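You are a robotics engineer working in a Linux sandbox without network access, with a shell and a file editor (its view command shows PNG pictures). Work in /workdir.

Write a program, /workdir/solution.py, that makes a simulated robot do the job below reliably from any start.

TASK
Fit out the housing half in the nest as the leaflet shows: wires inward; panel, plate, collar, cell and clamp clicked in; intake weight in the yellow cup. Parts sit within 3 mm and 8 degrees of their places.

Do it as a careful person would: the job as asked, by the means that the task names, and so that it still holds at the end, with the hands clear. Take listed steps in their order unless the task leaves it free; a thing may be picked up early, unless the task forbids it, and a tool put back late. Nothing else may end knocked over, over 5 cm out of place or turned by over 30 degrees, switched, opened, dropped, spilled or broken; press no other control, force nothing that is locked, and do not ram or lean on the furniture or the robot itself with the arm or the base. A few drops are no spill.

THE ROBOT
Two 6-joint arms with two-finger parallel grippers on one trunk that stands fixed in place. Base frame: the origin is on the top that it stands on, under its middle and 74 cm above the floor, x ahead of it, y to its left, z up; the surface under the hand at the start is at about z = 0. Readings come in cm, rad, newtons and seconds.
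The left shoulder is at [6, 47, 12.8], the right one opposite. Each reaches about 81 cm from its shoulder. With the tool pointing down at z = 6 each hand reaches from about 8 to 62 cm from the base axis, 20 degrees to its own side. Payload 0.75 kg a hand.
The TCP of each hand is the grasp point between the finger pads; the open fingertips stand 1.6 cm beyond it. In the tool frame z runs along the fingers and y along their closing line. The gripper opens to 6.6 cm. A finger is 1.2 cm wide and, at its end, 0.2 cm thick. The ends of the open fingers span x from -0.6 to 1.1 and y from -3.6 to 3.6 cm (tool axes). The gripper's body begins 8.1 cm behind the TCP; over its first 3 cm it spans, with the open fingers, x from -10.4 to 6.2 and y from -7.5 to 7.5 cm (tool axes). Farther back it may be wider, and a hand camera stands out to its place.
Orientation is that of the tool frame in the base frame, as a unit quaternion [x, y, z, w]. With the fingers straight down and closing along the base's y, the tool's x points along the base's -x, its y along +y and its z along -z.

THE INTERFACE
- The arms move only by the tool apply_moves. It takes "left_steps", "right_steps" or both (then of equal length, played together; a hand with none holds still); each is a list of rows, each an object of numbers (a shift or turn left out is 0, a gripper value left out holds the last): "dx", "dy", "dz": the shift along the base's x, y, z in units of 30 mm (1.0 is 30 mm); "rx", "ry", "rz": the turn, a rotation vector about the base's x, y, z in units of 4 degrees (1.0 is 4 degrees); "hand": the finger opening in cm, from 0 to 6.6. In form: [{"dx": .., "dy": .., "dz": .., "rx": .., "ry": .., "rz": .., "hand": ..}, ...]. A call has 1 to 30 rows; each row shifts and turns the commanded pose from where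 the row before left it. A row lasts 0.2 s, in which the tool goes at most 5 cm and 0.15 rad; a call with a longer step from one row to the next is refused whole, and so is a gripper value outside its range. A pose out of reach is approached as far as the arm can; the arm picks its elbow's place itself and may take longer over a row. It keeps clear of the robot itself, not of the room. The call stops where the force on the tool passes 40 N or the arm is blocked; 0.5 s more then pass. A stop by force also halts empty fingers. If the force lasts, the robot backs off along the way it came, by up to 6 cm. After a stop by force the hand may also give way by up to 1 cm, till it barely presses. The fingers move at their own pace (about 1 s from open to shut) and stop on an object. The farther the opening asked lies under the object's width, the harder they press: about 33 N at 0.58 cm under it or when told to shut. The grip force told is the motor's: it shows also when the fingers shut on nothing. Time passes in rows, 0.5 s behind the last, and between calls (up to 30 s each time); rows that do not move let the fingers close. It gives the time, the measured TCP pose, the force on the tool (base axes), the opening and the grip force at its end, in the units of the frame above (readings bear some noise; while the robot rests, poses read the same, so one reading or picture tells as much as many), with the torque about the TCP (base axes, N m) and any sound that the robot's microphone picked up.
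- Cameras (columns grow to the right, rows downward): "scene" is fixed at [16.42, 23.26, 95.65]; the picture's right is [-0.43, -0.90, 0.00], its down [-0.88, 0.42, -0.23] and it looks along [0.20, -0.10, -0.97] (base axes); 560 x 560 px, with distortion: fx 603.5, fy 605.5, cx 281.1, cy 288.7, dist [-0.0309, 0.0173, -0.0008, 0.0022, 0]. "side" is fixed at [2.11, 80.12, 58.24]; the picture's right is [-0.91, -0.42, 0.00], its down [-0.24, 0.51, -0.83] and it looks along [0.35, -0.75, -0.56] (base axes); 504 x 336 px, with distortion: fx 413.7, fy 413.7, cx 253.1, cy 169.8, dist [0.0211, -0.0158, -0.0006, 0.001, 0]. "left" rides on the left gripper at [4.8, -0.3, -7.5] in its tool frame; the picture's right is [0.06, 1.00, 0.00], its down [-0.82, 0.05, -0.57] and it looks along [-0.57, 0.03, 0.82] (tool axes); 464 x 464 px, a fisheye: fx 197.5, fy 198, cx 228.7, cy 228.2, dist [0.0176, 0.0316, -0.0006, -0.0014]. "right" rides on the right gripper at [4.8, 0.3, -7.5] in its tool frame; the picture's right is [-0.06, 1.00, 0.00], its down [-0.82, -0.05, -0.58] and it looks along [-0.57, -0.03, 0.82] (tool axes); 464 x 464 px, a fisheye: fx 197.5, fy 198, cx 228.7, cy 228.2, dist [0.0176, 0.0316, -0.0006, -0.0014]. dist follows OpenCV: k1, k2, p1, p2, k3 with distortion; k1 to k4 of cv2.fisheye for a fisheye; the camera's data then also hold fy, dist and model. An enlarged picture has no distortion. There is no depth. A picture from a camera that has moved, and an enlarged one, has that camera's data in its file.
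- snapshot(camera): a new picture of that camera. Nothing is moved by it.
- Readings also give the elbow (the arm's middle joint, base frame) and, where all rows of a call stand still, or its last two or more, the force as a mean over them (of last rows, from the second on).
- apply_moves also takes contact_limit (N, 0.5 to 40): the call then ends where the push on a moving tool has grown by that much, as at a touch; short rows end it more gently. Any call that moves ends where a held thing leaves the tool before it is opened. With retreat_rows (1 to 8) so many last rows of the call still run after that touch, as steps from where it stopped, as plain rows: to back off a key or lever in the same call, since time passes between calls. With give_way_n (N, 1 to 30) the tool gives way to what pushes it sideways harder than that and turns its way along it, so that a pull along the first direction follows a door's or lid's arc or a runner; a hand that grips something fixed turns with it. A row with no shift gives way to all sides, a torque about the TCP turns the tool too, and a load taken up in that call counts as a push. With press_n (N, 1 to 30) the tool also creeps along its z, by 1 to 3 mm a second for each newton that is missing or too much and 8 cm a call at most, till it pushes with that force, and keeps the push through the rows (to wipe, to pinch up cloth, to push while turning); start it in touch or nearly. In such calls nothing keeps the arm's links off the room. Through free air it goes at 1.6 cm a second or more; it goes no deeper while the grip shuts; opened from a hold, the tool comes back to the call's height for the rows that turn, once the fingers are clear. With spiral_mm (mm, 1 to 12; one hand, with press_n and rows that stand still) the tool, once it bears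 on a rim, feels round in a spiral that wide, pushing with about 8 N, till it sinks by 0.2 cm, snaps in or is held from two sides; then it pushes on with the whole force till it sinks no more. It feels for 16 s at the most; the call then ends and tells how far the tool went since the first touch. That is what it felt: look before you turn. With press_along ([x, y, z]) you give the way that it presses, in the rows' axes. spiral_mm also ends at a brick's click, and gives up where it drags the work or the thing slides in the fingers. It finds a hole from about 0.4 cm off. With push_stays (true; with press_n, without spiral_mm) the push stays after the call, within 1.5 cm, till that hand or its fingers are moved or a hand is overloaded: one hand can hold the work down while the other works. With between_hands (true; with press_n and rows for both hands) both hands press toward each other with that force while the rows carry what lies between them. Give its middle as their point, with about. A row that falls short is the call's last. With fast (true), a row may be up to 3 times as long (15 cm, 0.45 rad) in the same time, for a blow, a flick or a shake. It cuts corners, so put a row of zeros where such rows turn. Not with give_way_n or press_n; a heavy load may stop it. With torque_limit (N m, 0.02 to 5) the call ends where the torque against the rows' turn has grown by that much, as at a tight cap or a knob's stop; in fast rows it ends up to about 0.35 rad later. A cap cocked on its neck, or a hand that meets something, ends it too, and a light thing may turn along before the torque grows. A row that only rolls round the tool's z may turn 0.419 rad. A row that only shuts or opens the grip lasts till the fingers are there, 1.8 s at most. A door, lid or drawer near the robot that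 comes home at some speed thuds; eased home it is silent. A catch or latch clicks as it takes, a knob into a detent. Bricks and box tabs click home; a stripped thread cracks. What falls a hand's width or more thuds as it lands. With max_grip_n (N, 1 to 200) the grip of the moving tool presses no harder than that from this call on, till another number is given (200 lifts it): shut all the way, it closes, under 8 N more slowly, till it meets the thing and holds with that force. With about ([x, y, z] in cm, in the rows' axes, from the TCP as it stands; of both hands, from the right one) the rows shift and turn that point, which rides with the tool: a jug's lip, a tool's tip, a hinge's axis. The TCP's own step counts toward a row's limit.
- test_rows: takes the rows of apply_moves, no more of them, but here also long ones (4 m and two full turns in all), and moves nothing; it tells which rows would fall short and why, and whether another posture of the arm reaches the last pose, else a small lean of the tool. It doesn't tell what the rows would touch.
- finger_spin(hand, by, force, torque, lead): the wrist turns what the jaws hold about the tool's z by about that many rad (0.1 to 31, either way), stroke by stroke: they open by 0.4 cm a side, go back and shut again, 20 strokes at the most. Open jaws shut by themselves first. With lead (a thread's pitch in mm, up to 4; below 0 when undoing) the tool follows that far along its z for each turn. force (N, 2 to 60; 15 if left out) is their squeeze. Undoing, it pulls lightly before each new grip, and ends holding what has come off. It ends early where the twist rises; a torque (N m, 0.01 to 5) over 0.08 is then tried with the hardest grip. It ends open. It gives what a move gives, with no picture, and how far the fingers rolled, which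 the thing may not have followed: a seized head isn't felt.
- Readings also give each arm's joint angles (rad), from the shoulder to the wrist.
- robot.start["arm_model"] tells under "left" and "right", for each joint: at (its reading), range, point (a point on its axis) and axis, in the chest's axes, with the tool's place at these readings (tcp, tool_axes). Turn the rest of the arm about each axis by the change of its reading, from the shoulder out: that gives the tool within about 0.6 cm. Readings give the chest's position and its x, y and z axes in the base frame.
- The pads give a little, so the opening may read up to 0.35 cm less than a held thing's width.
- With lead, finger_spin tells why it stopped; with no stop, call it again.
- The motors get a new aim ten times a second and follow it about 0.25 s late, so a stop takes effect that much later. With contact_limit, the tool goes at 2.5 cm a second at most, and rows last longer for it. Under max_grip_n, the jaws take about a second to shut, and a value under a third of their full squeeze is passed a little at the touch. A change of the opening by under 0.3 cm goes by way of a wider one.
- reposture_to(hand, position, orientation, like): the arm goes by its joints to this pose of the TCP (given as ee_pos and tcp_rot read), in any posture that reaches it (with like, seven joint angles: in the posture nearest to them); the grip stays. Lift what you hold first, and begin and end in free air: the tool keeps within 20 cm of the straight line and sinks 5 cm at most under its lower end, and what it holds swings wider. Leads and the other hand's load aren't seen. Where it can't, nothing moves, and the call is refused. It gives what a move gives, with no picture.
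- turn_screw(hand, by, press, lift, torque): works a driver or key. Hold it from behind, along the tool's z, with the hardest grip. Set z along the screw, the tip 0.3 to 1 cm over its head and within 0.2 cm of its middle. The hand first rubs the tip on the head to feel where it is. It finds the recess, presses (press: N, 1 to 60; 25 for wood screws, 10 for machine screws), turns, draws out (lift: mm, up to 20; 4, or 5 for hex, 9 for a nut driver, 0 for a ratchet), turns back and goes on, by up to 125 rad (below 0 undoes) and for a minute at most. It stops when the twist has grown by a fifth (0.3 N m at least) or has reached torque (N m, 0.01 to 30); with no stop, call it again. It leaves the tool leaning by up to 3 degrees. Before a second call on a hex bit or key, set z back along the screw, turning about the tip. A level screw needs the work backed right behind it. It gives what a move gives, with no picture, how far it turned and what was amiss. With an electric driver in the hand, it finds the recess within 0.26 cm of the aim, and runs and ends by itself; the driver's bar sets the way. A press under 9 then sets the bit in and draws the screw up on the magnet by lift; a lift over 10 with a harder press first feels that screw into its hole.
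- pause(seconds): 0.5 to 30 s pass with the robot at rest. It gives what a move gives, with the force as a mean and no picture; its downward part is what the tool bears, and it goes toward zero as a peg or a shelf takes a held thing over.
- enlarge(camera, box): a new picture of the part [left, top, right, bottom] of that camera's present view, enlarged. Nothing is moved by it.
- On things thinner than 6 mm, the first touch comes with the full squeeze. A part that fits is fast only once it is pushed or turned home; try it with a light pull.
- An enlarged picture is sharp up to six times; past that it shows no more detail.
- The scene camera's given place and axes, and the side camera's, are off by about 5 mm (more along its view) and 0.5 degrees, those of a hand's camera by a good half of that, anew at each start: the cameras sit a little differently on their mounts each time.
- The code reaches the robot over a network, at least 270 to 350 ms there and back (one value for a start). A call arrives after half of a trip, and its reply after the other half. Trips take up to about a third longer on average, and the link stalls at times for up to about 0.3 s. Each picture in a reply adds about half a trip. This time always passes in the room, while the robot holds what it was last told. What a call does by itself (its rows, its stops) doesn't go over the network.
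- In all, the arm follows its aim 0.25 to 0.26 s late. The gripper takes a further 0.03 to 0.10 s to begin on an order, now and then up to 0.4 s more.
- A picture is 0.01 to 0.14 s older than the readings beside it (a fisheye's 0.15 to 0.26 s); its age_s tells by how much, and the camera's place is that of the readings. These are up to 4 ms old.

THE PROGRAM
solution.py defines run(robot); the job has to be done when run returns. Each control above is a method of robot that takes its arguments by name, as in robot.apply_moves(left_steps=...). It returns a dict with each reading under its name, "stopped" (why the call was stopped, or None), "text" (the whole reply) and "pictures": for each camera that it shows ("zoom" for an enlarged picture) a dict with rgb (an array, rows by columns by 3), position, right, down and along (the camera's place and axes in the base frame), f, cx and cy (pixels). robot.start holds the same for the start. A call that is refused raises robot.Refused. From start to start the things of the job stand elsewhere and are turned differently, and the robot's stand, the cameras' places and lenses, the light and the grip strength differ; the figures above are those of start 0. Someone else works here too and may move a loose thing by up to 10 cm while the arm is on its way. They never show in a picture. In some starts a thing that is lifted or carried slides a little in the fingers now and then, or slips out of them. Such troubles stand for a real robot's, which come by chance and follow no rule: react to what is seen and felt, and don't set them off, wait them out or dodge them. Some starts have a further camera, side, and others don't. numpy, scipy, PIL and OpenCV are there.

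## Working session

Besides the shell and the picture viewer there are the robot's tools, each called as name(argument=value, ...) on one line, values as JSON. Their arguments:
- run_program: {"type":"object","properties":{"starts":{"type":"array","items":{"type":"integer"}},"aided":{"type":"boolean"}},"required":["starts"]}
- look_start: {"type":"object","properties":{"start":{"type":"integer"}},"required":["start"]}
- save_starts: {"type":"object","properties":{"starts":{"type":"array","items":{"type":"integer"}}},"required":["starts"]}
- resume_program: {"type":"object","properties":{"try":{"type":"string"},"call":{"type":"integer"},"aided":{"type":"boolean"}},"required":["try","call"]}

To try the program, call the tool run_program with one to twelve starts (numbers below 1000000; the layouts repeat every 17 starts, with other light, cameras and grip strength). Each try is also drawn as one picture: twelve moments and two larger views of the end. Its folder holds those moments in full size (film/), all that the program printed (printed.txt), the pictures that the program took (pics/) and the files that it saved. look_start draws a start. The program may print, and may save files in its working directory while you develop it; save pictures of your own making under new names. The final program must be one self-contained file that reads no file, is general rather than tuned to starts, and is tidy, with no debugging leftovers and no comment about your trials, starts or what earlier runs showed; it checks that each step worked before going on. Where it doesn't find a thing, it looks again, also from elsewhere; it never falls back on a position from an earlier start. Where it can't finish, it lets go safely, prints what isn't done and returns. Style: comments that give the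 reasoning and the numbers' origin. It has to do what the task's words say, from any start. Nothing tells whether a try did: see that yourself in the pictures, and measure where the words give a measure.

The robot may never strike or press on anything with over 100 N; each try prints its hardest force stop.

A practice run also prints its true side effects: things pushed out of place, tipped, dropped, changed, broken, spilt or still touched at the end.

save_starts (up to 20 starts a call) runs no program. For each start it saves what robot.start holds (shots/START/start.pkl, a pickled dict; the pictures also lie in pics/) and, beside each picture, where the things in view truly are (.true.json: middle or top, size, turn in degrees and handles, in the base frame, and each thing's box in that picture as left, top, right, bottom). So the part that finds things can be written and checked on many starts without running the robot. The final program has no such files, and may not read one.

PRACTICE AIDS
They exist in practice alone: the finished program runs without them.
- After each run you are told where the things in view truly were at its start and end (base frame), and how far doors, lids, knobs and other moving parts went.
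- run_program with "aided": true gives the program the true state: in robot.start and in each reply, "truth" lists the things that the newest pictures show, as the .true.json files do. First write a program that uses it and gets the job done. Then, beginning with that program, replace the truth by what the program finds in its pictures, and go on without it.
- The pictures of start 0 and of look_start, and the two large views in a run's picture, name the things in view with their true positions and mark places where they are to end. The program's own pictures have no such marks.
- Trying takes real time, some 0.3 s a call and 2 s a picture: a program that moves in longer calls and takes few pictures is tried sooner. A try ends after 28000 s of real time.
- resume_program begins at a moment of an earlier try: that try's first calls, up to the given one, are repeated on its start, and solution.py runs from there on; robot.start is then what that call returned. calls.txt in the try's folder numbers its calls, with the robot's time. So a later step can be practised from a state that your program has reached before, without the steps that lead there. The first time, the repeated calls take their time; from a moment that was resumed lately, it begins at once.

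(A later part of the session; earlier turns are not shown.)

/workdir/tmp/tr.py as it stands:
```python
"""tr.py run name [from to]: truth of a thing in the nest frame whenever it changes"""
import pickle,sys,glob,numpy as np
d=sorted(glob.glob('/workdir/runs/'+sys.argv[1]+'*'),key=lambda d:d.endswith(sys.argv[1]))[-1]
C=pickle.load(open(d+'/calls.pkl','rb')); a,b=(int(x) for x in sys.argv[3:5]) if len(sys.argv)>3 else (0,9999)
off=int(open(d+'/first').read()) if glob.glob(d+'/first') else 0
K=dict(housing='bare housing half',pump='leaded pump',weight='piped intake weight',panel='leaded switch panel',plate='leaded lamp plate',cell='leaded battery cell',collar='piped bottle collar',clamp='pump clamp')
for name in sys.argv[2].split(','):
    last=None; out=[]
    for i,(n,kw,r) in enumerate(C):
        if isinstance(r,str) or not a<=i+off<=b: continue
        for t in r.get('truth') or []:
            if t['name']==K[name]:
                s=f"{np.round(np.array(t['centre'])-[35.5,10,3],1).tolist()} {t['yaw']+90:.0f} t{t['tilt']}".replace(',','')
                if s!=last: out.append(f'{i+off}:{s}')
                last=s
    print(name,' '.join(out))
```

run_program(starts=[200,201,202,203,204,205,206,207,208,209,210,211], aided=true)

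```text
start 200: the program ran to its end; ended at 628 s after 216 calls; force stops 0; side effects: none; picture: runs/041_start200/film.png
truly, at the start (base frame, cm): bare housing half middle [36.8, 34.8, 0.8], turned -73.0 degrees; leaded pump middle [46.7, 9.7, 3.0], turned -90.0 degrees; piped intake weight middle [40.7, -3.6, 1.7], turned 90.0 degrees; leaded switch panel middle [46.7, 19.4, 3.0], turned -90.0 degrees; leaded lamp plate middle [46.7, 0.5, 3.0], turned -90.0 degrees; leaded battery cell middle [41.7, 13.8, 2.5], turned -180.0 degrees; piped bottle collar middle [44.3, 4.2, 3.0], turned -90.0 degrees; pump clamp middle [19.9, 29.7, 1.3], turned -108.0 degrees; crank case middle [35.5, -13.5, 3.6], turned -90.0 degrees; diaphragm holder middle [27.0, -16.5, 0.7], turned -90.0 degrees; red cell wire middle [43.4, 12.2, 1.7]; black cell wire middle [43.6, 11.7, 1.7]; short intake tube middle [41.2, 1.4, 2.0]; black motor wire middle [48.7, 16.5, 2.2]; large motor middle [44.0, -13.5, 3.2], turned -90.0 degrees; red motor wire middle [49.8, 16.5, 2.0]
truly, at the end (base frame, cm): bare housing half middle [29.5, 10.1, 2.0], turned -90.0 degrees; leaded pump middle [35.5, 9.9, 3.0], turned -90.0 degrees; piped intake weight middle [29.6, -3.6, 1.7], turned 91.0 degrees; leaded switch panel middle [35.5, 19.4, 3.0], turned -89.0 degrees; leaded lamp plate middle [35.5, 0.5, 3.0], turned -89.0 degrees; leaded battery cell middle [25.6, 18.3, 2.5], turned -90.0 degrees; piped bottle collar middle [33.1, 4.3, 3.0], turned -88.0 degrees; pump clamp middle [35.5, 11.4, 3.4], turned -89.0 degrees; diaphragm holder middle [27.0, -16.5, 0.7], turned -90.0 degrees; wobble plate middle [37.0, -21.5, 0.9], turned -90.0 degrees; crank case middle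 [35.5, -13.5, 3.6], turned -90.0 degrees; valve plate middle [44.5, -43.5, 0.6], turned -90.0 degrees; brass cam middle [45.0, -21.5, 0.6], turned -90.0 degrees; large motor middle [44.0, -13.5, 3.2], turned -90.0 degrees; pump head middle [44.5, -52.5, 1.2], turned -90.0 degrees
faults []
Done.

start 201: the program ran to its end; ended at 669 s after 237 calls; force stops 0; side effects: none; picture: runs/041_start201/film.png
truly, at the start (base frame, cm): bare housing half middle [29.0, 38.4, 0.8], turned -103.0 degrees; leaded pump middle [46.7, 9.7, 3.0], turned -90.0 degrees; piped intake weight middle [40.7, -3.6, 1.7], turned 90.0 degrees; leaded switch panel middle [46.7, 19.4, 3.0], turned -90.0 degrees; leaded lamp plate middle [46.7, 0.5, 3.0], turned -90.0 degrees; leaded battery cell middle [41.7, 13.8, 2.5], turned -180.0 degrees; piped bottle collar middle [44.3, 4.2, 3.0], turned -90.0 degrees; pump clamp middle [23.8, 33.2, 1.3], turned -104.0 degrees; short intake tube middle [41.2, 1.4, 2.0]; crank case middle [35.5, -13.5, 3.6], turned -90.0 degrees; large motor middle [44.0, -13.5, 3.2], turned -90.0 degrees; short feed tube middle [46.9, 5.0, 3.3]; diaphragm holder middle [27.0, -16.5, 0.7], turned -90.0 degrees; wobble plate middle [37.0, -21.5, 0.9], turned -90.0 degrees; black cell wire middle [43.6, 11.7, 1.7]; red cell wire middle [43.4, 12.2, 1.7]
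truly, at the end (base frame, cm): bare housing half middle [29.6, 10.0, 2.0], turned -90.0 degrees; leaded pump middle [35.6, 9.8, 3.0], turned -90.0 degrees; piped intake weight middle [29.7, -3.7, 1.7], turned 90.0 degrees; leaded switch panel middle [35.5, 19.4, 3.0], turned -89.0 degrees; leaded lamp plate middle [35.7, 0.5, 3.0], turned -90.0 degrees; leaded battery cell middle [25.6, 18.2, 2.5], turned -89.0 degrees; piped bottle collar middle [33.2, 4.2, 3.0], turned -89.0 degrees; pump clamp middle [35.6, 11.3, 3.4], turned -89.0 degrees; diaphragm holder middle [27.0, -16.5, 0.7], turned -90.0 degrees; wobble plate middle [37.0, -21.5, 0.9], turned -90.0 degrees; crank case middle [35.5, -13.5, 3.6], turned -90.0 degrees; brass cam middle [45.0, -21.5, 0.6], turned -90.0 degrees; large motor middle [44.0, -13.5, 3.2], turned -90.0 degrees; short intake tube middle [30.2, 1.4, 2.0]
seat_clamp: the clamp is not where it should be
faults []
Done.

start 202: the program ran to its end; ended at 573 s after 197 calls; force stops 0; side effects: none; picture: runs/041_start202/film.png
truly, at the start (base frame, cm): bare housing half middle [37.8, 35.0, 0.8], turned -70.0 degrees; leaded pump middle [46.7, 9.7, 3.0], turned -90.0 degrees; piped intake weight middle [40.7, -3.6, 1.7], turned 90.0 degrees; leaded switch panel middle [46.7, 19.4, 3.0], turned -90.0 degrees; leaded lamp plate middle [46.7, 0.5, 3.0], turned -90.0 degrees; leaded battery cell middle [41.7, 13.8, 2.5], turned -180.0 degrees; piped bottle collar middle [44.3, 4.2, 3.0], turned -90.0 degrees; pump clamp middle [16.0, 30.5, 1.3], turned -87.0 degrees; short intake tube middle [41.2, 1.4, 2.0]; crank case middle [35.5, -13.5, 3.6], turned -90.0 degrees; large motor middle [44.0, -13.5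, 3.2], turned -90.0 degrees; short feed tube middle [46.9, 5.0, 3.3]; diaphragm holder middle [27.0, -16.5, 0.7], turned -90.0 degrees; black cell wire middle [43.6, 11.7, 1.7]; red cell wire middle [43.4, 12.2, 1.7]; wobble plate middle [37.0, -21.5, 0.9], turned -90.0 degrees
truly, at the end (base frame, cm): bare housing half middle [29.4, 10.1, 2.0], turned -91.0 degrees; leaded pump middle [35.3, 9.7, 3.0], turned -91.0 degrees; piped intake weight middle [29.5, -3.7, 1.7], turned 92.0 degrees; leaded switch panel middle [35.5, 19.3, 3.0], turned -91.0 degrees; leaded lamp plate middle [35.2, 0.4, 3.0], turned -91.0 degrees; leaded battery cell middle [25.6, 18.4, 2.6], turned -91.0 degrees; piped bottle collar middle [32.8, 4.2, 3.0], turned -90.0 degrees; pump clamp middle [35.4, 11.2, 3.4], turned -91.0 degrees; diaphragm holder middle [27.0, -16.5, 0.7], turned -90.0 degrees; wobble plate middle [37.0, -21.5, 0.9], turned -90.0 degrees; crank case middle [35.5, -13.5, 3.6], turned -90.0 degrees; brass cam middle [45.0, -21.5, 0.6], turned -90.0 degrees; valve plate middle [44.5, -43.5, 0.6], turned -90.0 degrees; large motor middle [44.0, -13.5, 3.2], turned -90.0 degrees; pump head middle [44.5, -52.5, 1.2], turned -90.0 degrees; short intake tube middle [29.9, 1.4, 2.0]
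faults []
Done.

start 203: the program ran to its end; ended at 597 s after 197 calls; force stops 0; side effects: none; picture: runs/041_start203/film.png
truly, at the start (base frame, cm): bare housing half middle [39.5, 35.4, 0.8], turned -109.0 degrees; leaded pump middle [46.7, 9.7, 3.0], turned -90.0 degrees; piped intake weight middle [40.7, -3.6, 1.7], turned 90.0 degrees; leaded switch panel middle [46.7, 19.4, 3.0], turned -90.0 degrees; leaded lamp plate middle [46.7, 0.5, 3.0], turned -90.0 degrees; leaded battery cell middle [41.7, 13.8, 2.5], turned -180.0 degrees; piped bottle collar middle [44.3, 4.2, 3.0], turned -90.0 degrees; pump clamp middle [23.4, 32.5, 1.3], turned -86.0 degrees; short intake tube middle [41.2, 1.4, 2.0]; crank case middle [35.5, -13.5, 3.6], turned -90.0 degrees; diaphragm holder middle [27.0, -16.5, 0.7], turned -90.0 degrees; large motor middle [44.0, -13.5, 3.2], turned -90.0 degrees; short feed tube middle [46.9, 5.0, 3.3]; black cell wire middle [43.6, 11.7, 1.7]; red cell wire middle [43.4, 12.2, 1.7]; wobble plate middle [37.0, -21.5, 0.9], turned -90.0 degrees
truly, at the end (base frame, cm): bare housing half middle [29.5, 10.1, 2.0], turned -91.0 degrees; leaded pump middle [35.5, 9.9, 2.9], turned -91.0 degrees; piped intake weight middle [29.6, -3.6, 1.7], turned 92.0 degrees; leaded switch panel middle [35.6, 19.4, 3.0], turned -90.0 degrees; leaded lamp plate middle [35.3, 0.5, 3.0], turned -90.0 degrees; leaded battery cell middle [25.7, 18.4, 2.6], turned -90.0 degrees; piped bottle collar middle [33.0, 4.3, 3.0], turned -90.0 degrees; pump clamp middle [35.5, 11.4, 3.3], turned -90.0 degrees; diaphragm holder middle [27.0, -16.5, 0.7], turned -90.0 degrees; wobble plate middle [37.0, -21.5, 0.9], turned -90.0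 degrees; crank case middle [35.5, -13.5, 3.6], turned -90.0 degrees; brass cam middle [45.0, -21.5, 0.6], turned -90.0 degrees; large motor middle [44.0, -13.5, 3.2], turned -90.0 degrees; short intake tube middle [30.0, 1.5, 2.0]
faults []
Done.

start 204: the program ran to its end; ended at 730 s after 242 calls; force stops 0; side effects: none; picture: runs/041_start204/film.png
truly, at the start (base frame, cm): bare housing half middle [39.2, 32.5, 0.8], turned -82.0 degrees; leaded pump middle [46.7, 9.7, 3.0], turned -90.0 degrees; piped intake weight middle [40.7, -3.6, 1.7], turned 90.0 degrees; leaded switch panel middle [46.7, 19.4, 3.0], turned -90.0 degrees; leaded lamp plate middle [46.7, 0.5, 3.0], turned -90.0 degrees; leaded battery cell middle [41.7, 13.8, 2.5], turned -180.0 degrees; piped bottle collar middle [44.3, 4.2, 3.0], turned -90.0 degrees; pump clamp middle [19.4, 30.8, 1.3], turned -78.0 degrees; short intake tube middle [41.2, 1.4, 2.0]; crank case middle [35.5, -13.5, 3.6], turned -90.0 degrees; large motor middle [44.0, -13.5, 3.2], turned -90.0 degrees; red cell wire middle [43.4, 12.2, 1.7]; short feed tube middle [46.9, 5.0, 3.3]; black cell wire middle [43.6, 11.7, 1.7]; black motor wire middle [48.7, 16.5, 2.2]; red motor wire middle [49.8, 16.6, 2.0]
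truly, at the end (base frame, cm): bare housing half middle [29.4, 10.1, 2.0], turned -90.0 degrees; leaded pump middle [35.4, 9.8, 3.0], turned -90.0 degrees; piped intake weight middle [29.6, -3.6, 1.7], turned 92.0 degrees; leaded switch panel middle [35.5, 19.4, 3.0], turned -89.0 degrees; leaded lamp plate middle [35.3, 0.6, 3.0], turned -90.0 degrees; leaded battery cell middle [25.6, 18.4, 2.6], turned -91.0 degrees; piped bottle collar middle [32.9, 4.3, 3.0], turned -90.0 degrees; pump clamp middle [35.4, 11.4, 3.4], turned -90.0 degrees; diaphragm holder middle [27.0, -16.5, 0.7], turned -90.0 degrees; wobble plate middle [37.0, -21.5, 0.9], turned -90.0 degrees; crank case middle [35.5, -13.5, 3.6], turned -90.0 degrees; valve plate middle [44.5, -43.5, 0.6], turned -90.0 degrees; brass cam middle [45.0, -21.5, 0.6], turned -90.0 degrees; large motor middle [44.0, -13.5, 3.2], turned -90.0 degrees; short intake tube middle [30.0, 1.5, 2.0]
faults []
Done.

start 205: the program ran to its end; ended at 658 s after 221 calls; force stops 0; side effects: none; picture: runs/041_start205/film.png
truly, at the start (base frame, cm): bare housing half middle [28.1, 35.5, 0.8], turned -84.0 degrees; leaded pump middle [46.7, 9.7, 3.0], turned -90.0 degrees; piped intake weight middle [40.7, -3.6, 1.7], turned 90.0 degrees; leaded switch panel middle [46.7, 19.4, 3.0], turned -90.0 degrees; leaded lamp plate middle [46.7, 0.5, 3.0], turned -90.0 degrees; leaded battery cell middle [41.7, 13.8, 2.5], turned -180.0 degrees; piped bottle collar middle [44.3, 4.2, 3.0], turned -90.0 degrees; pump clamp middle [26.8, 30.6, 1.3], turned -67.0 degrees; short intake tube middle [41.2, 1.4, 2.0]; crank case middle [35.5, -13.5, 3.6], turned -90.0 degrees; large motor middle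 [44.0, -13.5, 3.2], turned -90.0 degrees; short feed tube middle [46.9, 5.0, 3.3]; diaphragm holder middle [27.0, -16.5, 0.7], turned -90.0 degrees; wobble plate middle [37.0, -21.5, 0.9], turned -90.0 degrees; black cell wire middle [43.6, 11.7, 1.7]; red cell wire middle [43.4, 12.2, 1.7]
truly, at the end (base frame, cm): bare housing half middle [29.5, 10.1, 2.0], turned -90.0 degrees; leaded pump middle [35.5, 9.8, 3.0], turned -90.0 degrees; piped intake weight middle [29.5, -3.6, 1.7], turned 91.0 degrees; leaded switch panel middle [35.5, 19.4, 3.0], turned -89.0 degrees; leaded lamp plate middle [35.4, 0.5, 3.0], turned -90.0 degrees; leaded battery cell middle [25.6, 18.3, 2.6], turned -90.0 degrees; piped bottle collar middle [33.0, 4.2, 3.0], turned -89.0 degrees; pump clamp middle [35.4, 11.3, 3.4], turned -90.0 degrees; diaphragm holder middle [27.0, -16.5, 0.7], turned -90.0 degrees; wobble plate middle [37.0, -21.5, 0.9], turned -90.0 degrees; crank case middle [35.5, -13.5, 3.6], turned -90.0 degrees; brass cam middle [45.0, -21.5, 0.6], turned -90.0 degrees; large motor middle [44.0, -13.5, 3.2], turned -90.0 degrees; valve plate middle [44.5, -43.5, 0.6], turned -90.0 degrees; pump head middle [44.5, -52.5, 1.2], turned -90.0 degrees; short intake tube middle [30.0, 1.5, 2.0]
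faults []
Done.

start 206: the program ran to its end; ended at 1069 s after 347 calls; force stops 0; side effects: none; picture: runs/041_start206/film.png
truly, at the start (base frame, cm): bare housing half middle [40.2, 36.0, 0.8], turned -92.0 degrees; leaded pump middle [46.7, 9.7, 3.0], turned -90.0 degrees; piped intake weight middle [40.7, -3.6, 1.7], turned 90.0 degrees; leaded switch panel middle [46.7, 19.4, 3.0], turned -90.0 degrees; leaded lamp plate middle [46.7, 0.5, 3.0], turned -90.0 degrees; leaded battery cell middle [41.7, 13.8, 2.5], turned -180.0 degrees; piped bottle collar middle [44.3, 4.2, 3.0], turned -90.0 degrees; pump clamp middle [25.4, 33.0, 1.3], turned -85.0 degrees; red cell wire middle [43.4, 12.2, 1.7]; black cell wire middle [43.6, 11.7, 1.7]; black motor wire middle [48.7, 16.5, 2.2]; red motor wire middle [49.8, 16.5, 2.0]; short feed tube middle [46.9, 5.0, 3.3]; black lamp wire middle [51.1, 11.0, 1.9]; red lamp wire middle [51.7, 10.9, 1.7]; crank case middle [35.5, -13.5, 3.6], turned -90.0 degrees
truly, at the end (base frame, cm): bare housing half middle [29.5, 9.9, 2.0], turned -90.0 degrees; leaded pump middle [35.5, 9.7, 3.0], turned -90.0 degrees; piped intake weight middle [29.5, -3.8, 1.7], turned 90.0 degrees; leaded switch panel middle [35.4, 19.3, 3.0], turned -90.0 degrees; leaded lamp plate middle [35.5, 0.4, 3.0], turned -90.0 degrees; leaded battery cell middle [25.5, 18.1, 2.5], turned -90.0 degrees; piped bottle collar middle [33.1, 4.1, 3.0], turned -89.0 degrees; pump clamp middle [35.5, 11.2, 3.4], turned -90.0 degrees; diaphragm holder middle [27.0, -16.5, 0.7], turned -90.0 degrees; wobble plate middle [37.0, -21.5, 0.9], turned -90.0 degrees; crank case middle [35.5, -13.5, 3.6], turned -90.0 degrees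; brass cam middle [45.0, -21.5, 0.6], turned -90.0 degrees; large motor middle [44.0, -13.5, 3.2], turned -90.0 degrees; pump head middle [44.5, -52.5, 1.2], turned -90.0 degrees; short intake tube middle [30.1, 1.3, 2.0]
seat_panel: the panel did not click in
seat_panel: the panel did not click in
seat_panel: the panel did not click in
faults []
Done.

start 207: the program ran to its end; ended at 713 s after 228 calls; force stops 0; side effects: none; picture: runs/041_start207/film.png
truly, at the start (base frame, cm): bare housing half middle [35.5, 35.7, 0.8], turned -95.0 degrees; leaded pump middle [46.7, 9.7, 3.0], turned -90.0 degrees; piped intake weight middle [40.7, -3.6, 1.7], turned 90.0 degrees; leaded switch panel middle [46.7, 19.4, 3.0], turned -90.0 degrees; leaded lamp plate middle [46.7, 0.5, 3.0], turned -90.0 degrees; leaded battery cell middle [41.7, 13.8, 2.5], turned -180.0 degrees; piped bottle collar middle [44.3, 4.2, 3.0], turned -90.0 degrees; pump clamp middle [14.9, 25.1, 1.3], turned -107.0 degrees; crank case middle [35.5, -13.5, 3.6], turned -90.0 degrees; diaphragm holder middle [27.0, -16.5, 0.7], turned -90.0 degrees; short intake tube middle [41.2, 1.4, 2.0]; large motor middle [44.0, -13.5, 3.2], turned -90.0 degrees; wobble plate middle [37.0, -21.5, 0.9], turned -90.0 degrees; red cell wire middle [43.4, 12.2, 1.7]; black cell wire middle [43.6, 11.7, 1.7]; short feed tube middle [46.9, 5.0, 3.3]
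truly, at the end (base frame, cm): bare housing half middle [29.5, 10.1, 2.0], turned -91.0 degrees; leaded pump middle [35.4, 9.7, 3.0], turned -91.0 degrees; piped intake weight middle [29.4, -3.6, 1.7], turned 90.0 degrees; leaded switch panel middle [35.6, 19.3, 3.0], turned -91.0 degrees; leaded lamp plate middle [35.3, 0.4, 3.0], turned -90.0 degrees; leaded battery cell middle [25.7, 18.3, 2.6], turned -90.0 degrees; piped bottle collar middle [32.9, 4.2, 3.0], turned -90.0 degrees; pump clamp middle [35.5, 11.3, 3.4], turned -90.0 degrees; diaphragm holder middle [27.0, -16.5, 0.7], turned -90.0 degrees; wobble plate middle [37.0, -21.5, 0.9], turned -90.0 degrees; crank case middle [35.5, -13.5, 3.6], turned -90.0 degrees; brass cam middle [45.0, -21.5, 0.6], turned -90.0 degrees; large motor middle [44.0, -13.5, 3.2], turned -90.0 degrees; valve plate middle [44.5, -43.5, 0.6], turned -90.0 degrees; short intake tube middle [29.9, 1.4, 2.0]; pump head middle [44.5, -52.5, 1.2], turned -90.0 degrees
seat_housing: stopped in row 1 (left hand): the held thing left the tool; the commanded pose is now the measured one
faults []
Done.

start 208: the program ran to its end; ended at 725 s after 239 calls; force stops 0; side effects: none; picture: runs/041_start208/film.png
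truly, at the start (base frame, cm): bare housing half middle [28.2, 35.2, 0.8], turned -101.0 degrees; leaded pump middle [46.7, 9.7, 3.0], turned -90.0 degrees; piped intake weight middle [40.7, -3.6, 1.7], turned 90.0 degrees; leaded switch panel middle [46.7, 19.4, 3.0], turned -90.0 degrees; leaded lamp plate middle [46.7, 0.5, 3.0], turned -90.0 degrees; leaded battery cell middle [41.7, 13.8, 2.5], turned -180.0 degrees; piped bottle collar middle [44.3, 4.2, 3.0], turned -90.0 degrees; pump clamp middle [13.1, 17.2, 1.3], turned -115.0 degrees; short intake tube middle [41.2, 1.4, 2.0]; crank case middle [35.5, -13.5, 3.6], turned -90.0 degrees; diaphragm holder middle [27.0, -16.5, 0.7], turned -90.0 degrees; large motor middle [44.0, -13.5, 3.2], turned -90.0 degrees; short feed tube middle [46.9, 5.0, 3.3]; black cell wire middle [43.6, 11.7, 1.7]; red cell wire middle [43.4, 12.2, 1.7]; wobble plate middle [37.0, -21.5, 0.9], turned -90.0 degrees
truly, at the end (base frame, cm): bare housing half middle [29.5, 10.2, 2.0], turned -91.0 degrees; leaded pump middle [35.4, 9.8, 3.0], turned -91.0 degrees; piped intake weight middle [29.6, -3.5, 1.7], turned 92.0 degrees; leaded switch panel middle [35.6, 19.4, 3.0], turned -91.0 degrees; leaded lamp plate middle [35.3, 0.5, 3.0], turned -90.0 degrees; leaded battery cell middle [25.7, 18.5, 2.5], turned -91.0 degrees; piped bottle collar middle [32.9, 4.3, 3.0], turned -90.0 degrees; pump clamp middle [35.5, 11.4, 3.4], turned -91.0 degrees; diaphragm holder middle [27.0, -16.5, 0.7], turned -90.0 degrees; wobble plate middle [37.0, -21.5, 0.9], turned -90.0 degrees; crank case middle [35.5, -13.5, 3.6], turned -90.0 degrees; valve plate middle [44.5, -43.5, 0.6], turned -90.0 degrees; brass cam middle [45.0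, -21.5, 0.6], turned -90.0 degrees; large motor middle [44.0, -13.5, 3.2], turned -90.0 degrees
faults []
Done.

start 209: the program ran to its end; ended at 537 s after 189 calls; force stops 0; side effects: none; picture: runs/041_start209/film.png
truly, at the start (base frame, cm): bare housing half middle [29.1, 35.5, 0.8], turned -101.0 degrees; leaded pump middle [46.7, 9.7, 3.0], turned -90.0 degrees; piped intake weight middle [40.7, -3.6, 1.7], turned 90.0 degrees; leaded switch panel middle [46.7, 19.4, 3.0], turned -90.0 degrees; leaded lamp plate middle [46.7, 0.5, 3.0], turned -90.0 degrees; leaded battery cell middle [41.7, 13.8, 2.5], turned -180.0 degrees; piped bottle collar middle [44.3, 4.2, 3.0], turned -90.0 degrees; pump clamp middle [15.7, 26.9, 1.3], turned -66.0 degrees; short intake tube middle [41.2, 1.4, 2.0]; crank case middle [35.5, -13.5, 3.6], turned -90.0 degrees; large motor middle [44.0, -13.5, 3.2], turned -90.0 degrees; short feed tube middle [46.9, 5.0, 3.3]; diaphragm holder middle [27.0, -16.5, 0.7], turned -90.0 degrees; wobble plate middle [37.0, -21.5, 0.9], turned -90.0 degrees; black cell wire middle [43.6, 11.7, 1.7]; red cell wire middle [43.4, 12.2, 1.7]
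truly, at the end (base frame, cm): bare housing half middle [29.4, 10.2, 2.0], turned -91.0 degrees; leaded pump middle [35.4, 9.8, 3.0], turned -91.0 degrees; piped intake weight middle [29.5, -3.6, 1.7], turned 93.0 degrees; leaded switch panel middle [35.6, 19.4, 3.0], turned -91.0 degrees; leaded lamp plate middle [35.1, 0.5, 3.0], turned -90.0 degrees; leaded battery cell middle [25.6, 18.5, 2.6], turned -91.0 degrees; piped bottle collar middle [32.8, 4.3, 3.0], turned -90.0 degrees; pump clamp middle [35.4, 11.4, 3.4], turned -92.0 degrees; diaphragm holder middle [27.0, -16.5, 0.7], turned -90.0 degrees; wobble plate middle [37.0, -21.5, 0.9], turned -90.0 degrees; crank case middle [35.5, -13.5, 3.6], turned -90.0 degrees; brass cam middle [45.0, -21.5, 0.6], turned -90.0 degrees; valve plate middle [44.5, -43.5, 0.6], turned -90.0 degrees; large motor middle [44.0, -13.5, 3.2], turned -90.0 degrees; pump head middle [44.5, -52.5, 1.2], turned -90.0 degrees; short intake tube middle [29.9, 1.5, 2.0]
faults []
Done.

start 210: the program ran to its end; ended at 1689 s after 455 calls; force stops 0; side effects: none; picture: runs/041_start210/film.png
truly, at the start (base frame, cm): bare housing half middle [27.6, 32.0, 0.8], turned -61.0 degrees; leaded pump middle [46.7, 9.7, 3.0], turned -90.0 degrees; piped intake weight middle [40.7, -3.6, 1.7], turned 90.0 degrees; leaded switch panel middle [46.7, 19.4, 3.0], turned -90.0 degrees; leaded lamp plate middle [46.7, 0.5, 3.0], turned -90.0 degrees; leaded battery cell middle [41.7, 13.8, 2.5], turned -180.0 degrees; piped bottle collar middle [44.3, 4.2, 3.0], turned -90.0 degrees; pump clamp middle [18.9, 26.5, 1.3], turned -123.0 degrees; short intake tube middle [41.2, 1.4, 2.0]; crank case middle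 [35.5, -13.5, 3.6], turned -90.0 degrees; large motor middle [44.0, -13.5, 3.2], turned -90.0 degrees; short feed tube middle [46.9, 5.0, 3.3]; diaphragm holder middle [27.0, -16.5, 0.7], turned -90.0 degrees; wobble plate middle [37.0, -21.5, 0.9], turned -90.0 degrees; black cell wire middle [43.6, 11.7, 1.7]; red cell wire middle [43.4, 12.2, 1.7]
truly, at the end (base frame, cm): bare housing half middle [29.6, 10.0, 2.0], turned -90.0 degrees; leaded pump middle [35.6, 9.8, 3.0], turned -90.0 degrees; piped intake weight middle [29.7, -3.6, 1.7], turned 91.0 degrees; leaded switch panel middle [36.4, 22.8, 1.5], turned 79.0 degrees; leaded lamp plate middle [35.6, 0.5, 3.0], turned -89.0 degrees; leaded battery cell middle [25.6, 18.2, 2.5], turned -90.0 degrees; piped bottle collar middle [33.1, 4.2, 3.0], turned -89.0 degrees; pump clamp middle [35.5, 11.3, 3.4], turned -89.0 degrees; diaphragm holder middle [27.0, -16.5, 0.7], turned -90.0 degrees; wobble plate middle [37.0, -21.5, 0.9], turned -90.0 degrees; crank case middle [35.5, -13.5, 3.6], turned -90.0 degrees; brass cam middle [45.0, -21.5, 0.6], turned -90.0 degrees; valve plate middle [44.5, -43.5, 0.6], turned -90.0 degrees; large motor middle [44.0, -13.5, 3.2], turned -90.0 degrees; pump head middle [44.5, -52.5, 1.2], turned -90.0 degrees; short intake tube middle [30.1, 1.4, 2.0]
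seat_plate: the plate did not click in
seat_plate: the left hand has met something
seat_plate: the left hand has met something
seat_plate: stopped in row 6 (left hand): the held thing left the tool; the commanded pose is now the measured one
seat_plate: the plate is not where it should be
seat_plate: the plate is not in sight
seat_plate: the plate is not in sight
seat_plate: the plate is not in sight
seat_plate: the plate is not in sight
Not done: plate

start 211: the program ran to its end; ended at 1237 s after 372 calls; force stops 0; side effects: none; picture: runs/041_start211/film.png
truly, at the start (base frame, cm): bare housing half middle [37.7, 34.9, 0.8], turned -79.0 degrees; leaded pump middle [46.7, 9.7, 3.0], turned -90.0 degrees; piped intake weight middle [40.7, -3.6, 1.7], turned 90.0 degrees; leaded switch panel middle [46.7, 19.4, 3.0], turned -90.0 degrees; leaded lamp plate middle [46.7, 0.5, 3.0], turned -90.0 degrees; leaded battery cell middle [41.7, 13.8, 2.5], turned -180.0 degrees; piped bottle collar middle [44.3, 4.2, 3.0], turned -90.0 degrees; pump clamp middle [19.3, 31.3, 1.3], turned -118.0 degrees; crank case middle [35.5, -13.5, 3.6], turned -90.0 degrees; large motor middle [44.0, -13.5, 3.2], turned -90.0 degrees; short intake tube middle [41.2, 1.4, 2.0]; diaphragm holder middle [27.0, -16.5, 0.7], turned -90.0 degrees; wobble plate middle [37.0, -21.5, 0.9], turned -90.0 degrees; short feed tube middle [46.9, 5.0, 3.3]; brass cam middle [45.0, -21.5, 0.6], turned -90.0 degrees; black motor wire middle [48.7, 16.5, 2.2]
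truly, at the end (base frame, cm): bare housing half middle [29.5, 10.0, 2.0], turned -90.0 degrees; leaded pump middle [35.5, 9.8, 3.0], turned -90.0 degrees; piped intake weight middle [29.7, -3.7, 1.7], turned 91.0 degrees; leaded switch panel middle [35.4, 19.4, 3.0], turned -89.0 degrees; leaded lamp plate middle [35.5, 0.5, 3.0], turned -88.0 degrees; leaded battery cell middle [25.5, 18.2, 2.5], turned -90.0 degrees; piped bottle collar middle [33.1, 4.2, 3.0], turned -88.0 degrees; pump clamp middle [35.5, 11.4, 3.4], turned -89.0 degrees; diaphragm holder middle [27.0, -16.5, 0.7], turned -90.0 degrees; wobble plate middle [37.0, -21.5, 0.9], turned -90.0 degrees; crank case middle [35.5, -13.5, 3.6], turned -90.0 degrees; brass cam middle [45.0, -21.5, 0.6], turned -90.0 degrees; valve plate middle [44.5, -43.5, 0.6], turned -90.0 degrees; large motor middle [44.0, -13.5, 3.2], turned -90.0 degrees; short intake tube middle [30.1, 1.4, 2.0]
seat_panel: stopped in row 13 (left hand): the held thing left the tool; the commanded pose is now the measured one
seat_panel: the panel is not in sight
seat_plate: stopped in row 6 (left hand): the held thing left the tool; the commanded pose is now the measured one
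faults ['housing']
faults []
Done.
```

```bash
cd /workdir && cat LL PL; grep -n "STEP\|PRINT\|press\|fingers\|TEXT.*\(snap\|pop\|thud\|heard\)" runs/041_start210/log.txt | cut -c1-200 | tail -70
```

```text
#!/bin/bash
# LL run from to : compact log
d=$(ls -d /workdir/runs/$1 2>/dev/null || ls -d /workdir/runs/$1* | head -1)
/workdir/L $2 $d | awk -v n=${3:-9999} '$1<=n' | grep -v " v1 housing" | sed 's/ | nest \([0-9.]*\)\/.*/ n\1/; s/housing \([0-9.]*\)\/[0-9]* \[\([-0-9.]* [-0-9.]*\) [-0-9.]* [-0-9.]* [-0-9.]* \([-0-9.]*\)\] |/h\1[\2 \3]/; s/; the commanded pose.*//' | cut -c1-140
#!/bin/bash
# PL run name from to: recovery log with truth
d=$(ls -d /workdir/runs/$1 2>/dev/null || ls -d /workdir/runs/$1* | head -1)
awk -v a=${3:-0} -v b=${4:-9999} '$1>=a && $1<=b' $d/log.txt | grep -E "PRINT|plan |fingers|press|v2 .*$2|REFUSED" | sed 's/  */ /g; s/\[ /[/g; s/ \]/]/g; s/PRINT //; s/ | nest \([0-9.]*\)\/.*/ n\1/; s/housing [0-9.]*\/[0-9]* \[[^]]*\] | //; s/\([0-9]\.[0-9]\)[0-9]\([] ]\)/\1\2/g; s/fit [0-9]* v2 //' | cut -c1-120
python3 /workdir/tmp/tr.py $(basename $d) $2 ${3:-0} ${4:-9999} | fold -w 2000 | cut -c1-${5:-900}
1:  0 STEP begin
6:  7 fingers right 6.6 -> 6.6 tip [-9.11 -7.28  6.04 -0.8   0.23 -0.28]
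10: 15 fingers left 6.6 -> 6.59 tip [-9.19 -2.74  6.11  0.92 -0.12  0.07]
13: 19 STEP seat_housing
19: 26 fingers left 0 -> 1.42 tip [-9.94 22.56 -2.27  0.06 -2.69 26.84]
24: 35 fingers left 3.5 -> 3.52 tip [-7.35  1.29 -0.9  -0.44 -0.07 -2.76]
26: 37 STEP seat_cell
33: 45 fingers left 0 -> 4.88 tip [ 5.83  3.78 -0.24  0.22  0.06 -0.07]
54: 56 press 9 False off [-0.01  0.04  0.05]
55: 57 TEXT None heard: snap
56: 57 press 14 True off [-0.01  0.12 -0.16]
57: 58 fingers left 5.84 -> 5.86 tip [-9.93  7.96 -0.34 -0.51 -0.35 91.84]
58: 59 STEP seat_housing
64: 67 fingers left 0 -> 1.41 tip [-7.36  1.54 -1.06 -0.23 -0.17 -3.86]
67: 74 fingers left 3.5 -> 3.52 tip [-7.4   1.28 -1.01 -0.15  0.01 -2.73]
69: 76 STEP seat_collar
76: 85 fingers left 0 -> 2.27 tip [11.15  2.28 -0.42  0.12 24.99 90.2 ]
83: 97 fingers right 0 -> 1.58 tip [  8.85  -5.69   0.69  -0.08  24.88 -90.22]
94:112 TEXT None heard: snap
95:112 press 9 True off [-0.25  0.03  0.02]
96:113 fingers right 2.5 -> 2.45 tip [ -2.03  -5.74   0.74   0.02  24.87 -89.54]
97:116 STEP seat_pump
105:120 fingers left 3.22 -> 3.19 tip [ 0.22  2.26 -0.04  0.18 23.18 89.73]
108:123 STEP seat_housing
110:124 STEP seat_clamp
136:138 fingers left 0 -> 3.52 tip [ -16.48   16.66   -1.61   -0.14   25.12 -123.32]
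144:151 TEXT None heard: snap
145:151 press 9 True off [-0.04 -0.07 -0.04]
146:152 fingers left 4.4 -> 4.44 tip [  0.19   1.47   0.52  -0.3   25.63 -90.04]
147:153 STEP seat_housing
149:154 STEP seat_weight
161:166 fingers left 0 -> 0.52 tip [ -5.85 -10.56  -1.51   0.29   0.24  92.4 ]
165:172 fingers left 1.42 -> 1.38 tip [ -5.99 -10.24  -1.23  -0.05   0.74  90.88]
168:175 STEP seat_panel
176:186 fingers left 0 -> 0.48 tip [ 11.6    9.37   1.25   0.03  24.97 179.93]
186:200 TEXT None heard: snap
187:200 press 9 True off [-0.16 -0.07  0.08]
188:201 fingers left 1.37 -> 1.38 tip [   0.46    9.51    1.36    0.15   24.86 -179.82]
189:202 STEP seat_plate
198:211 fingers left 0 -> 0.39 tip [  11.76   -9.4     1.47    0.09   24.94 -176.69]
208:223 TEXT None heard: snap, pop
209:223 press 9 False off [-0.14 -0.04  0.13]
210:224 press 14 False off [-0.24 -0.08  0.12]
211:224 PRINT seat_plate: the plate did not click in
212:225 fingers left 0 -> 0.36 tip [   0.13   -9.53    1.59    0.42   24.48 -179.79]
223:235 PRINT seat_plate: the left hand has met something
224:236 fingers left 0 -> 0.36 tip [ -0.09  -9.37   2.83   1.    24.94 178.93]
235:249 PRINT seat_plate: the left hand has met something
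236:250 fingers left 0 -> 0.39 tip [   1.55   -9.41    2.64    0.47   24.97 -175.82]
238:252 PRINT seat_plate: stopped in row 6 (left hand): the held thing left the tool; the commanded pose is now the measured one
239:253 fingers left 0 -> 0.0 tip [   5.82   -9.49    5.     -0.7    24.72 -178.56]
240:254 fingers left 1.27 -> 1.31 tip [   5.86   -9.44    5.02   -0.68   24.73 -178.44]
298:296 fingers left 0 -> 1.44 tip [-5.59 -1.24 -0.93 -0.06 -0.01 12.31]
303:304 fingers left 3.5 -> 3.52 tip [-7.51  1.4  -1.62  2.98  0.37 -3.36]
309:310 PRINT seat_plate: the plate is not where it should be
352:345 PRINT seat_plate: the plate is not in sight
395:380 PRINT seat_plate: the plate is not in sight
438:415 PRINT seat_plate: the plate is not in sight
481:450 PRINT seat_plate: the plate is not in sight
482:450 STEP finish
483:452 PRINT Not done: plate
```

View /workdir/runs/041_start210/film.png

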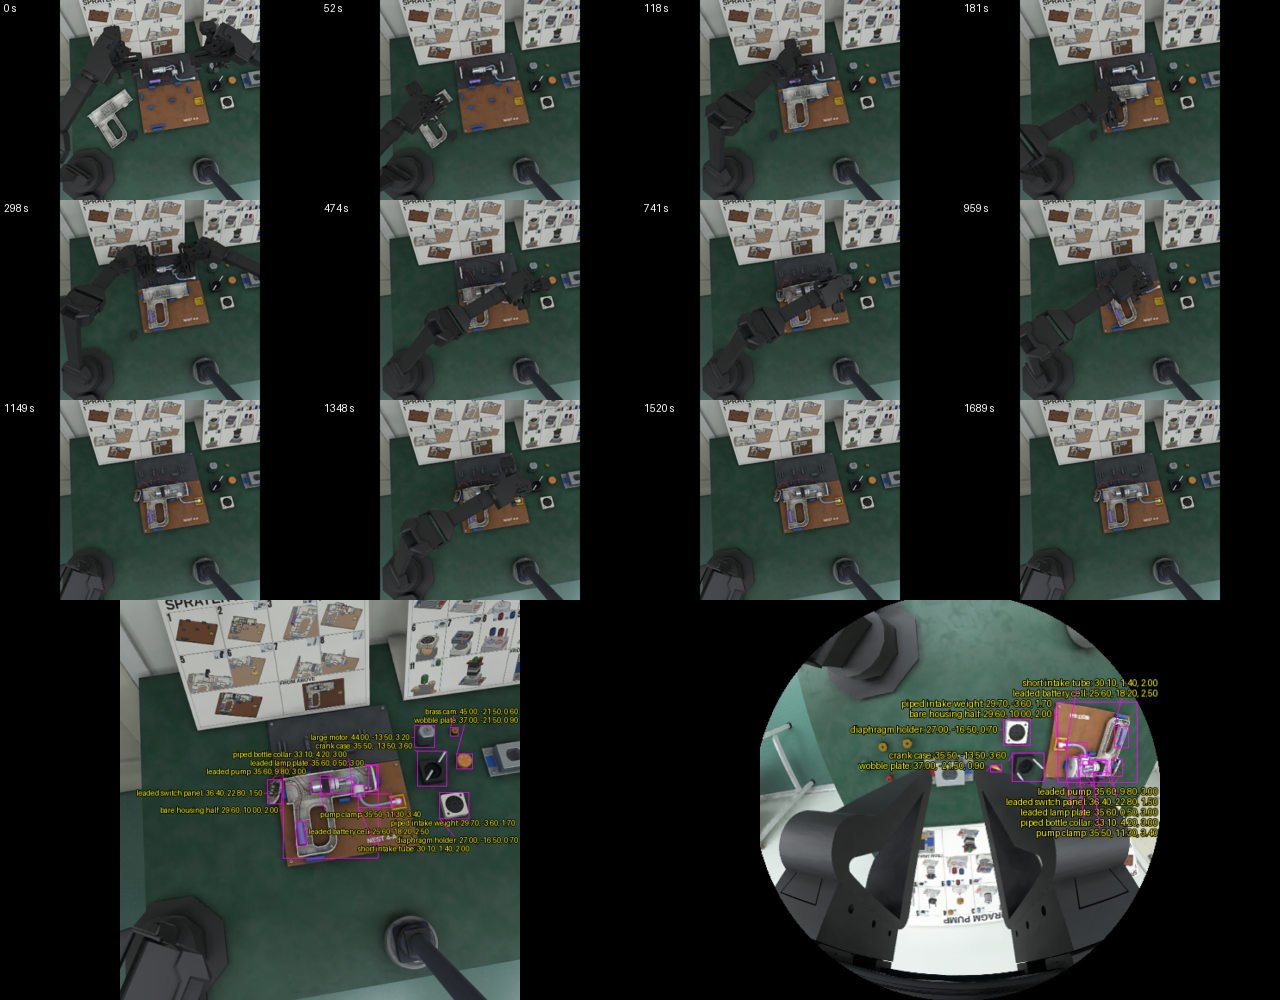

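```bash
cd /workdir && python3 tmp/tr.py 041_start210 panel,plate,housing 198 256 | fold -w 400 | head -30; ./LL 041_start210 198 254; grep -h "heard" runs/0[34]*/log.txt | sed 's/.*heard/heard/' | cut -c1-60 | sort | uniq -c | sort -rn | head -20
```

```text
panel 198:[0.2 9.6 0.5] 0 t3 199:[0.1 9.5 0.4] 0 t3 200:[0.0 9.4 0.0] 0 t2 201:[0.0 9.4 0.0] 0 t0 223:[0.1 10.0 0.3] 1 t13 224:[0.1 10.0 0.3] 0 t13 226:[0.1 10.0 0.3] 0 t18 227:[0.5 9.6 -0.8] 0 t62 230:[0.5 11.2 -0.5] 22 t90 234:[0.5 11.2 -0.5] 33 t90 235:[0.5 11.2 -0.5] 21 t90 237:[0.5 11.2 -0.5] 26 t90 238:[0.6 11.2 -0.5] 21 t90 241:[0.6 11.3 -0.5] 75 t90 244:[0.3 11.7 -0.5] 170 t90 245:[0.5 12.
4 -1.4] 176 t133 252:[0.5 12.5 -1.4] 176 t133
plate 198:[11.3 -9.5 0.0] 3 t5 211:[11.3 -9.5 0.0] 2 t6 212:[11.4 -9.5 3.3] 2 t5 213:[0.1 -11.8 4.3] -1 t5 216:[-0.1 -9.3 1.8] 1 t5 218:[-0.1 -9.3 1.9] 1 t5 219:[-0.1 -9.4 1.0] 0 t5 222:[-0.1 -9.4 0.5] 0 t5 223:[-0.1 -9.4 0.1] 0 t3 224:[-0.2 -9.5 0.1] 0 t0 226:[-0.3 -9.3 2.0] 0 t6 227:[0.1 -11.9 3.2] 0 t9 230:[-0.1 -9.2 2.2] -1 t6 234:[-0.3 -9.4 1.2] -2 t4 235:[-0.4 -9.4 1.2] -2 t3 237:[-0.4 -9.2 
2.2] -2 t6 238:[0.7 -10.7 3.0] 1 t8 240:[0.7 -10.7 3.0] 1 t9 241:[1.3 -9.8 1.6] 3 t5 243:[1.3 -9.8 1.7] 3 t5 244:[1.2 -9.4 1.0] 4 t3 245:[1.2 -9.3 1.2] 4 t3 246:[1.3 -9.3 1.1] 5 t3 247:[1.2 -9.4 1.1] 4 t3 248:[1.2 -9.4 1.0] 4 t3 249:[1.2 -9.4 1.0] 5 t3 251:[1.2 -9.2 2.6] 4 t8 252:[4.5 -9.7 1.8] 16 t5
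housing 198:[-5.9 0.1 -1.0] -1 t0 199:[-5.8 0.1 -1.0] 0 t0 200:[-6.0 0.1 -0.9] 0 t1 201:[-6.0 0.1 -1.0] 0 t0 223:[-6.0 0.1 -0.9] -1 t1 224:[-6.0 0.1 -1.0] -1 t0 226:[-6.1 0.2 0.0] -1 t6 227:[-5.6 -2.6 0.6] -1 t9 230:[-5.7 0.3 0.0] -2 t6 234:[-5.9 0.3 -0.4] -3 t4 235:[-5.9 0.3 -0.5] -3 t3 237:[-5.9 0.4 0.0] -3 t6 238:[-5.3 -1.4 0.5] 0 t8 240:[-5.3 -1.4 0.5] 0 t9 241:[-5.1 -0.7 -0.2] 3 t5 244:[-5.3 
-0.3 -0.5] 4 t3 245:[-5.3 -0.3 -0.4] 4 t3 247:[-5.3 -0.3 -0.5] 4 t3 248:[-5.4 -0.3 -0.5] 4 t3 249:[-5.4 -0.4 -0.5] 4 t3 251:[-5.2 -0.3 0.3] 3 t8 252:[-3.7 -2.1 -0.1] 15 t5
199 settle 2 [-0.07 0.02 -0.02]
200 TEXT None heard: snap
200 press 9 True off [-0.16 -0.07 0.08]
201 fingers left 1.37 -> 1.38 tip [0.46 9.51 1.36 0.15 24.86 -179.82]
202 STEP seat_plate
206 fit 120 v2 h0.56[0 0.05 0.06] plate 0.96/195 [11.33 -9.56 0 -0.2 -0.01 3.26] n0.90
207 settle 1 [0.08 -0.11 -0.03]
209 fit 123 v2 h0.50[-0.04 0.06 -0.17] plate 0.99/200 [11.31 -9.52 0 0.27 0 3.12] n0.89
210 settle 1 [0.03 0.11 0.19]
211 fingers left 0 -> 0.39 tip [11.76 -9.4 1.47 0.09 24.94 -176.69]
215 fit 126 v2 h0.65[-0.01 0.07 -0.07] plate 1.00/63 [0.11 -11.78 4.39 -0.76 -1.12 -1.26] n0.86
218 fit 128 v2 h0.73[-0.02 0.07 -0.06] plate 0.66/40 [-0.17 -9.27 1.9 0.57 -0.3 1.06] n0.86
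219 settle 1 [-0.08 0.02 0.03]
221 fit 130 v2 h0.76[-0.06 0.07 -0.05] plate 0.62/37 [-0.22 -9.38 1 -0.01 -0.13 0.3] n0.91
222 settle 1 [-0.07 0.02 0.04]
223 TEXT None heard: snap, pop
223 press 9 False off [-0.14 -0.04 0.13]
224 press 14 False off [-0.24 -0.08 0.12]
224 PRINT seat_plate: the plate did not click in
225 fingers left 0 -> 0.36 tip [0.13 -9.53 1.59 0.42 24.48 -179.79]
229 fit 136 v2 h0.27[0.56 1.01 0.29] plate 0.51/30 [-0.21 -11.71 3.16 0.06 0.06 -1.12] n0.65
229 fit 137 v2 h0.27[0.57 1.01 0.28] plate 0.56/38 [0.09 -11.71 3.19 0.14 -0.01 -1.69] n0.65
233 fit 140 v2 h0.40[0.36 1.07 -0.15] plate 0.11/7 [-0.34 -9.06 2.3 -0.51 0 0.94] n0.76
235 PRINT seat_plate: the left hand has met something
236 fingers left 0 -> 0.36 tip [-0.09 -9.37 2.83 1 24.94 178.93]
240 fit 146 v2 h0.44[0.88 -0.38 1.61] plate 0.47/29 [0.41 -10.43 3.1 0.47 0.19 -0.36] n0.69
240 fit 147 v2 h0.45[0.88 -0.38 1.61] plate 0.53/38 [0.64 -10.43 3.14 0.52 -0.3 -0.58] n0.71
243 fit 150 v2 h0.44[0.82 0.4 4.11] plate 0.55/35 [1.01 -9.72 1.78 -0.05 0.49 3.12] n0.55
249 PRINT seat_plate: the left hand has met something
250 fingers left 0 -> 0.39 tip [1.55 -9.41 2.64 0.47 24.97 -175.82]
252 TEXT stopped in row 6 (left hand): the held thing left the tool
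252 PRINT seat_plate: stopped in row 6 (left hand): the held thing left the tool
253 fingers left 0 -> 0.0 tip [5.82 -9.49 5 -0.7 24.72 -178.56]
254 fingers left 1.27 -> 1.31 tip [5.86 -9.44 5.02 -0.68 24.73 -178.44]
    286 heard: snap
      5 heard: pop
      2 heard: thud
      1 heard: snap, pop
```

```bash
cd /workdir && grep -l "pop" runs/*/log.txt | head -40; for f in $(grep -l "pop" runs/0[2-4]*/log.txt); do echo $f; grep -B3 -A3 "pop" $f | grep -v "fit " | cut -c1-150 | head -12; done | head -120
```

```text
runs/029_start5/log.txt
runs/033_start10/log.txt
runs/033_start4/log.txt
runs/035_start107/log.txt
runs/040_start126/log.txt
runs/041_start210/log.txt
runs/029_start5/log.txt
231 fingers left 0 -> 1.42 tip [-7.48  1.49 -1.03 -0.31 -0.29 -4.88]
236 settle 2 [-0.04  0.06  0.05]
238 TEXT None heard: pop
238 fingers left 3.5 -> 3.51 tip [-7.53  1.36 -1.1   0.08 -0.1  -2.75]
runs/033_start10/log.txt
458 press 9 False off [0.05 0.05 0.22] F [0.1 1.6 2.3]
459 TEXT None heard: snap
459 press 14 True off [-0.02  0.06  0.09] F [-0.8  2.4  0.4]
460 TEXT None heard: pop
460 fingers left 1.37 -> 1.37 tip [   0.34    9.41    1.4     0.15   25.03 -179.62]
461 STEP finish
463 PRINT Done.
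runs/033_start4/log.txt
354 settle 1 [-0.04  0.01  0.14]
355 TEXT None heard: snap
355 press 9 True off [-0.03 -0.    0.14] F [-0.4  1.5  0.3]
356 TEXT None heard: pop
356 fingers left 1.37 -> 1.4 tip [   0.2     9.43    1.36    0.25   25.01 -179.55]
357 STEP finish
359 PRINT Done.
runs/035_start107/log.txt
199 press 9 False off [ 0.01 -0.11  0.22] F [ 2.1 -3.8  4. ]
200 TEXT None heard: snap
200 press 14 True off [-0.04 -0.04  0.13] F [ 1.1 -2.5  2.1]
201 TEXT None heard: pop
201 fingers left 1.37 -> 1.37 tip [  0.34   9.48   1.47   0.39  24.96 179.24]
202 PRINT seat_panel the panel has sprung out again
runs/040_start126/log.txt
255 settle 1 [-0.09  0.01 -0.07]
256 TEXT None heard: snap
256 press 9 True off [0.04 0.1  0.17] F [-1.7  3.4 -0.4]
257 TEXT None heard: pop
257 fingers left 1.37 -> 1.39 tip [   0.39    9.51    1.37    0.29   25.04 -179.59]
258 PRINT seat_panel the panel has sprung out again
--
277 settle 1 [-0.02  0.   -0.  ]
278 TEXT None heard: snap
278 press 9 True off [0.01 0.05 0.22] F [-0.7  0.   1.5]
279 TEXT None heard: pop
279 fingers left 1.37 -> 1.37 tip [   0.5     9.63    1.48    0.33   25.09 -179.61]
runs/041_start210/log.txt
222 settle 1 [-0.07  0.02  0.04]
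223 TEXT None heard: snap, pop
223 press 9 False off [-0.14 -0.04  0.13]
224 press 14 False off [-0.24 -0.08  0.12]
224 PRINT seat_plate: the plate did not click in
```

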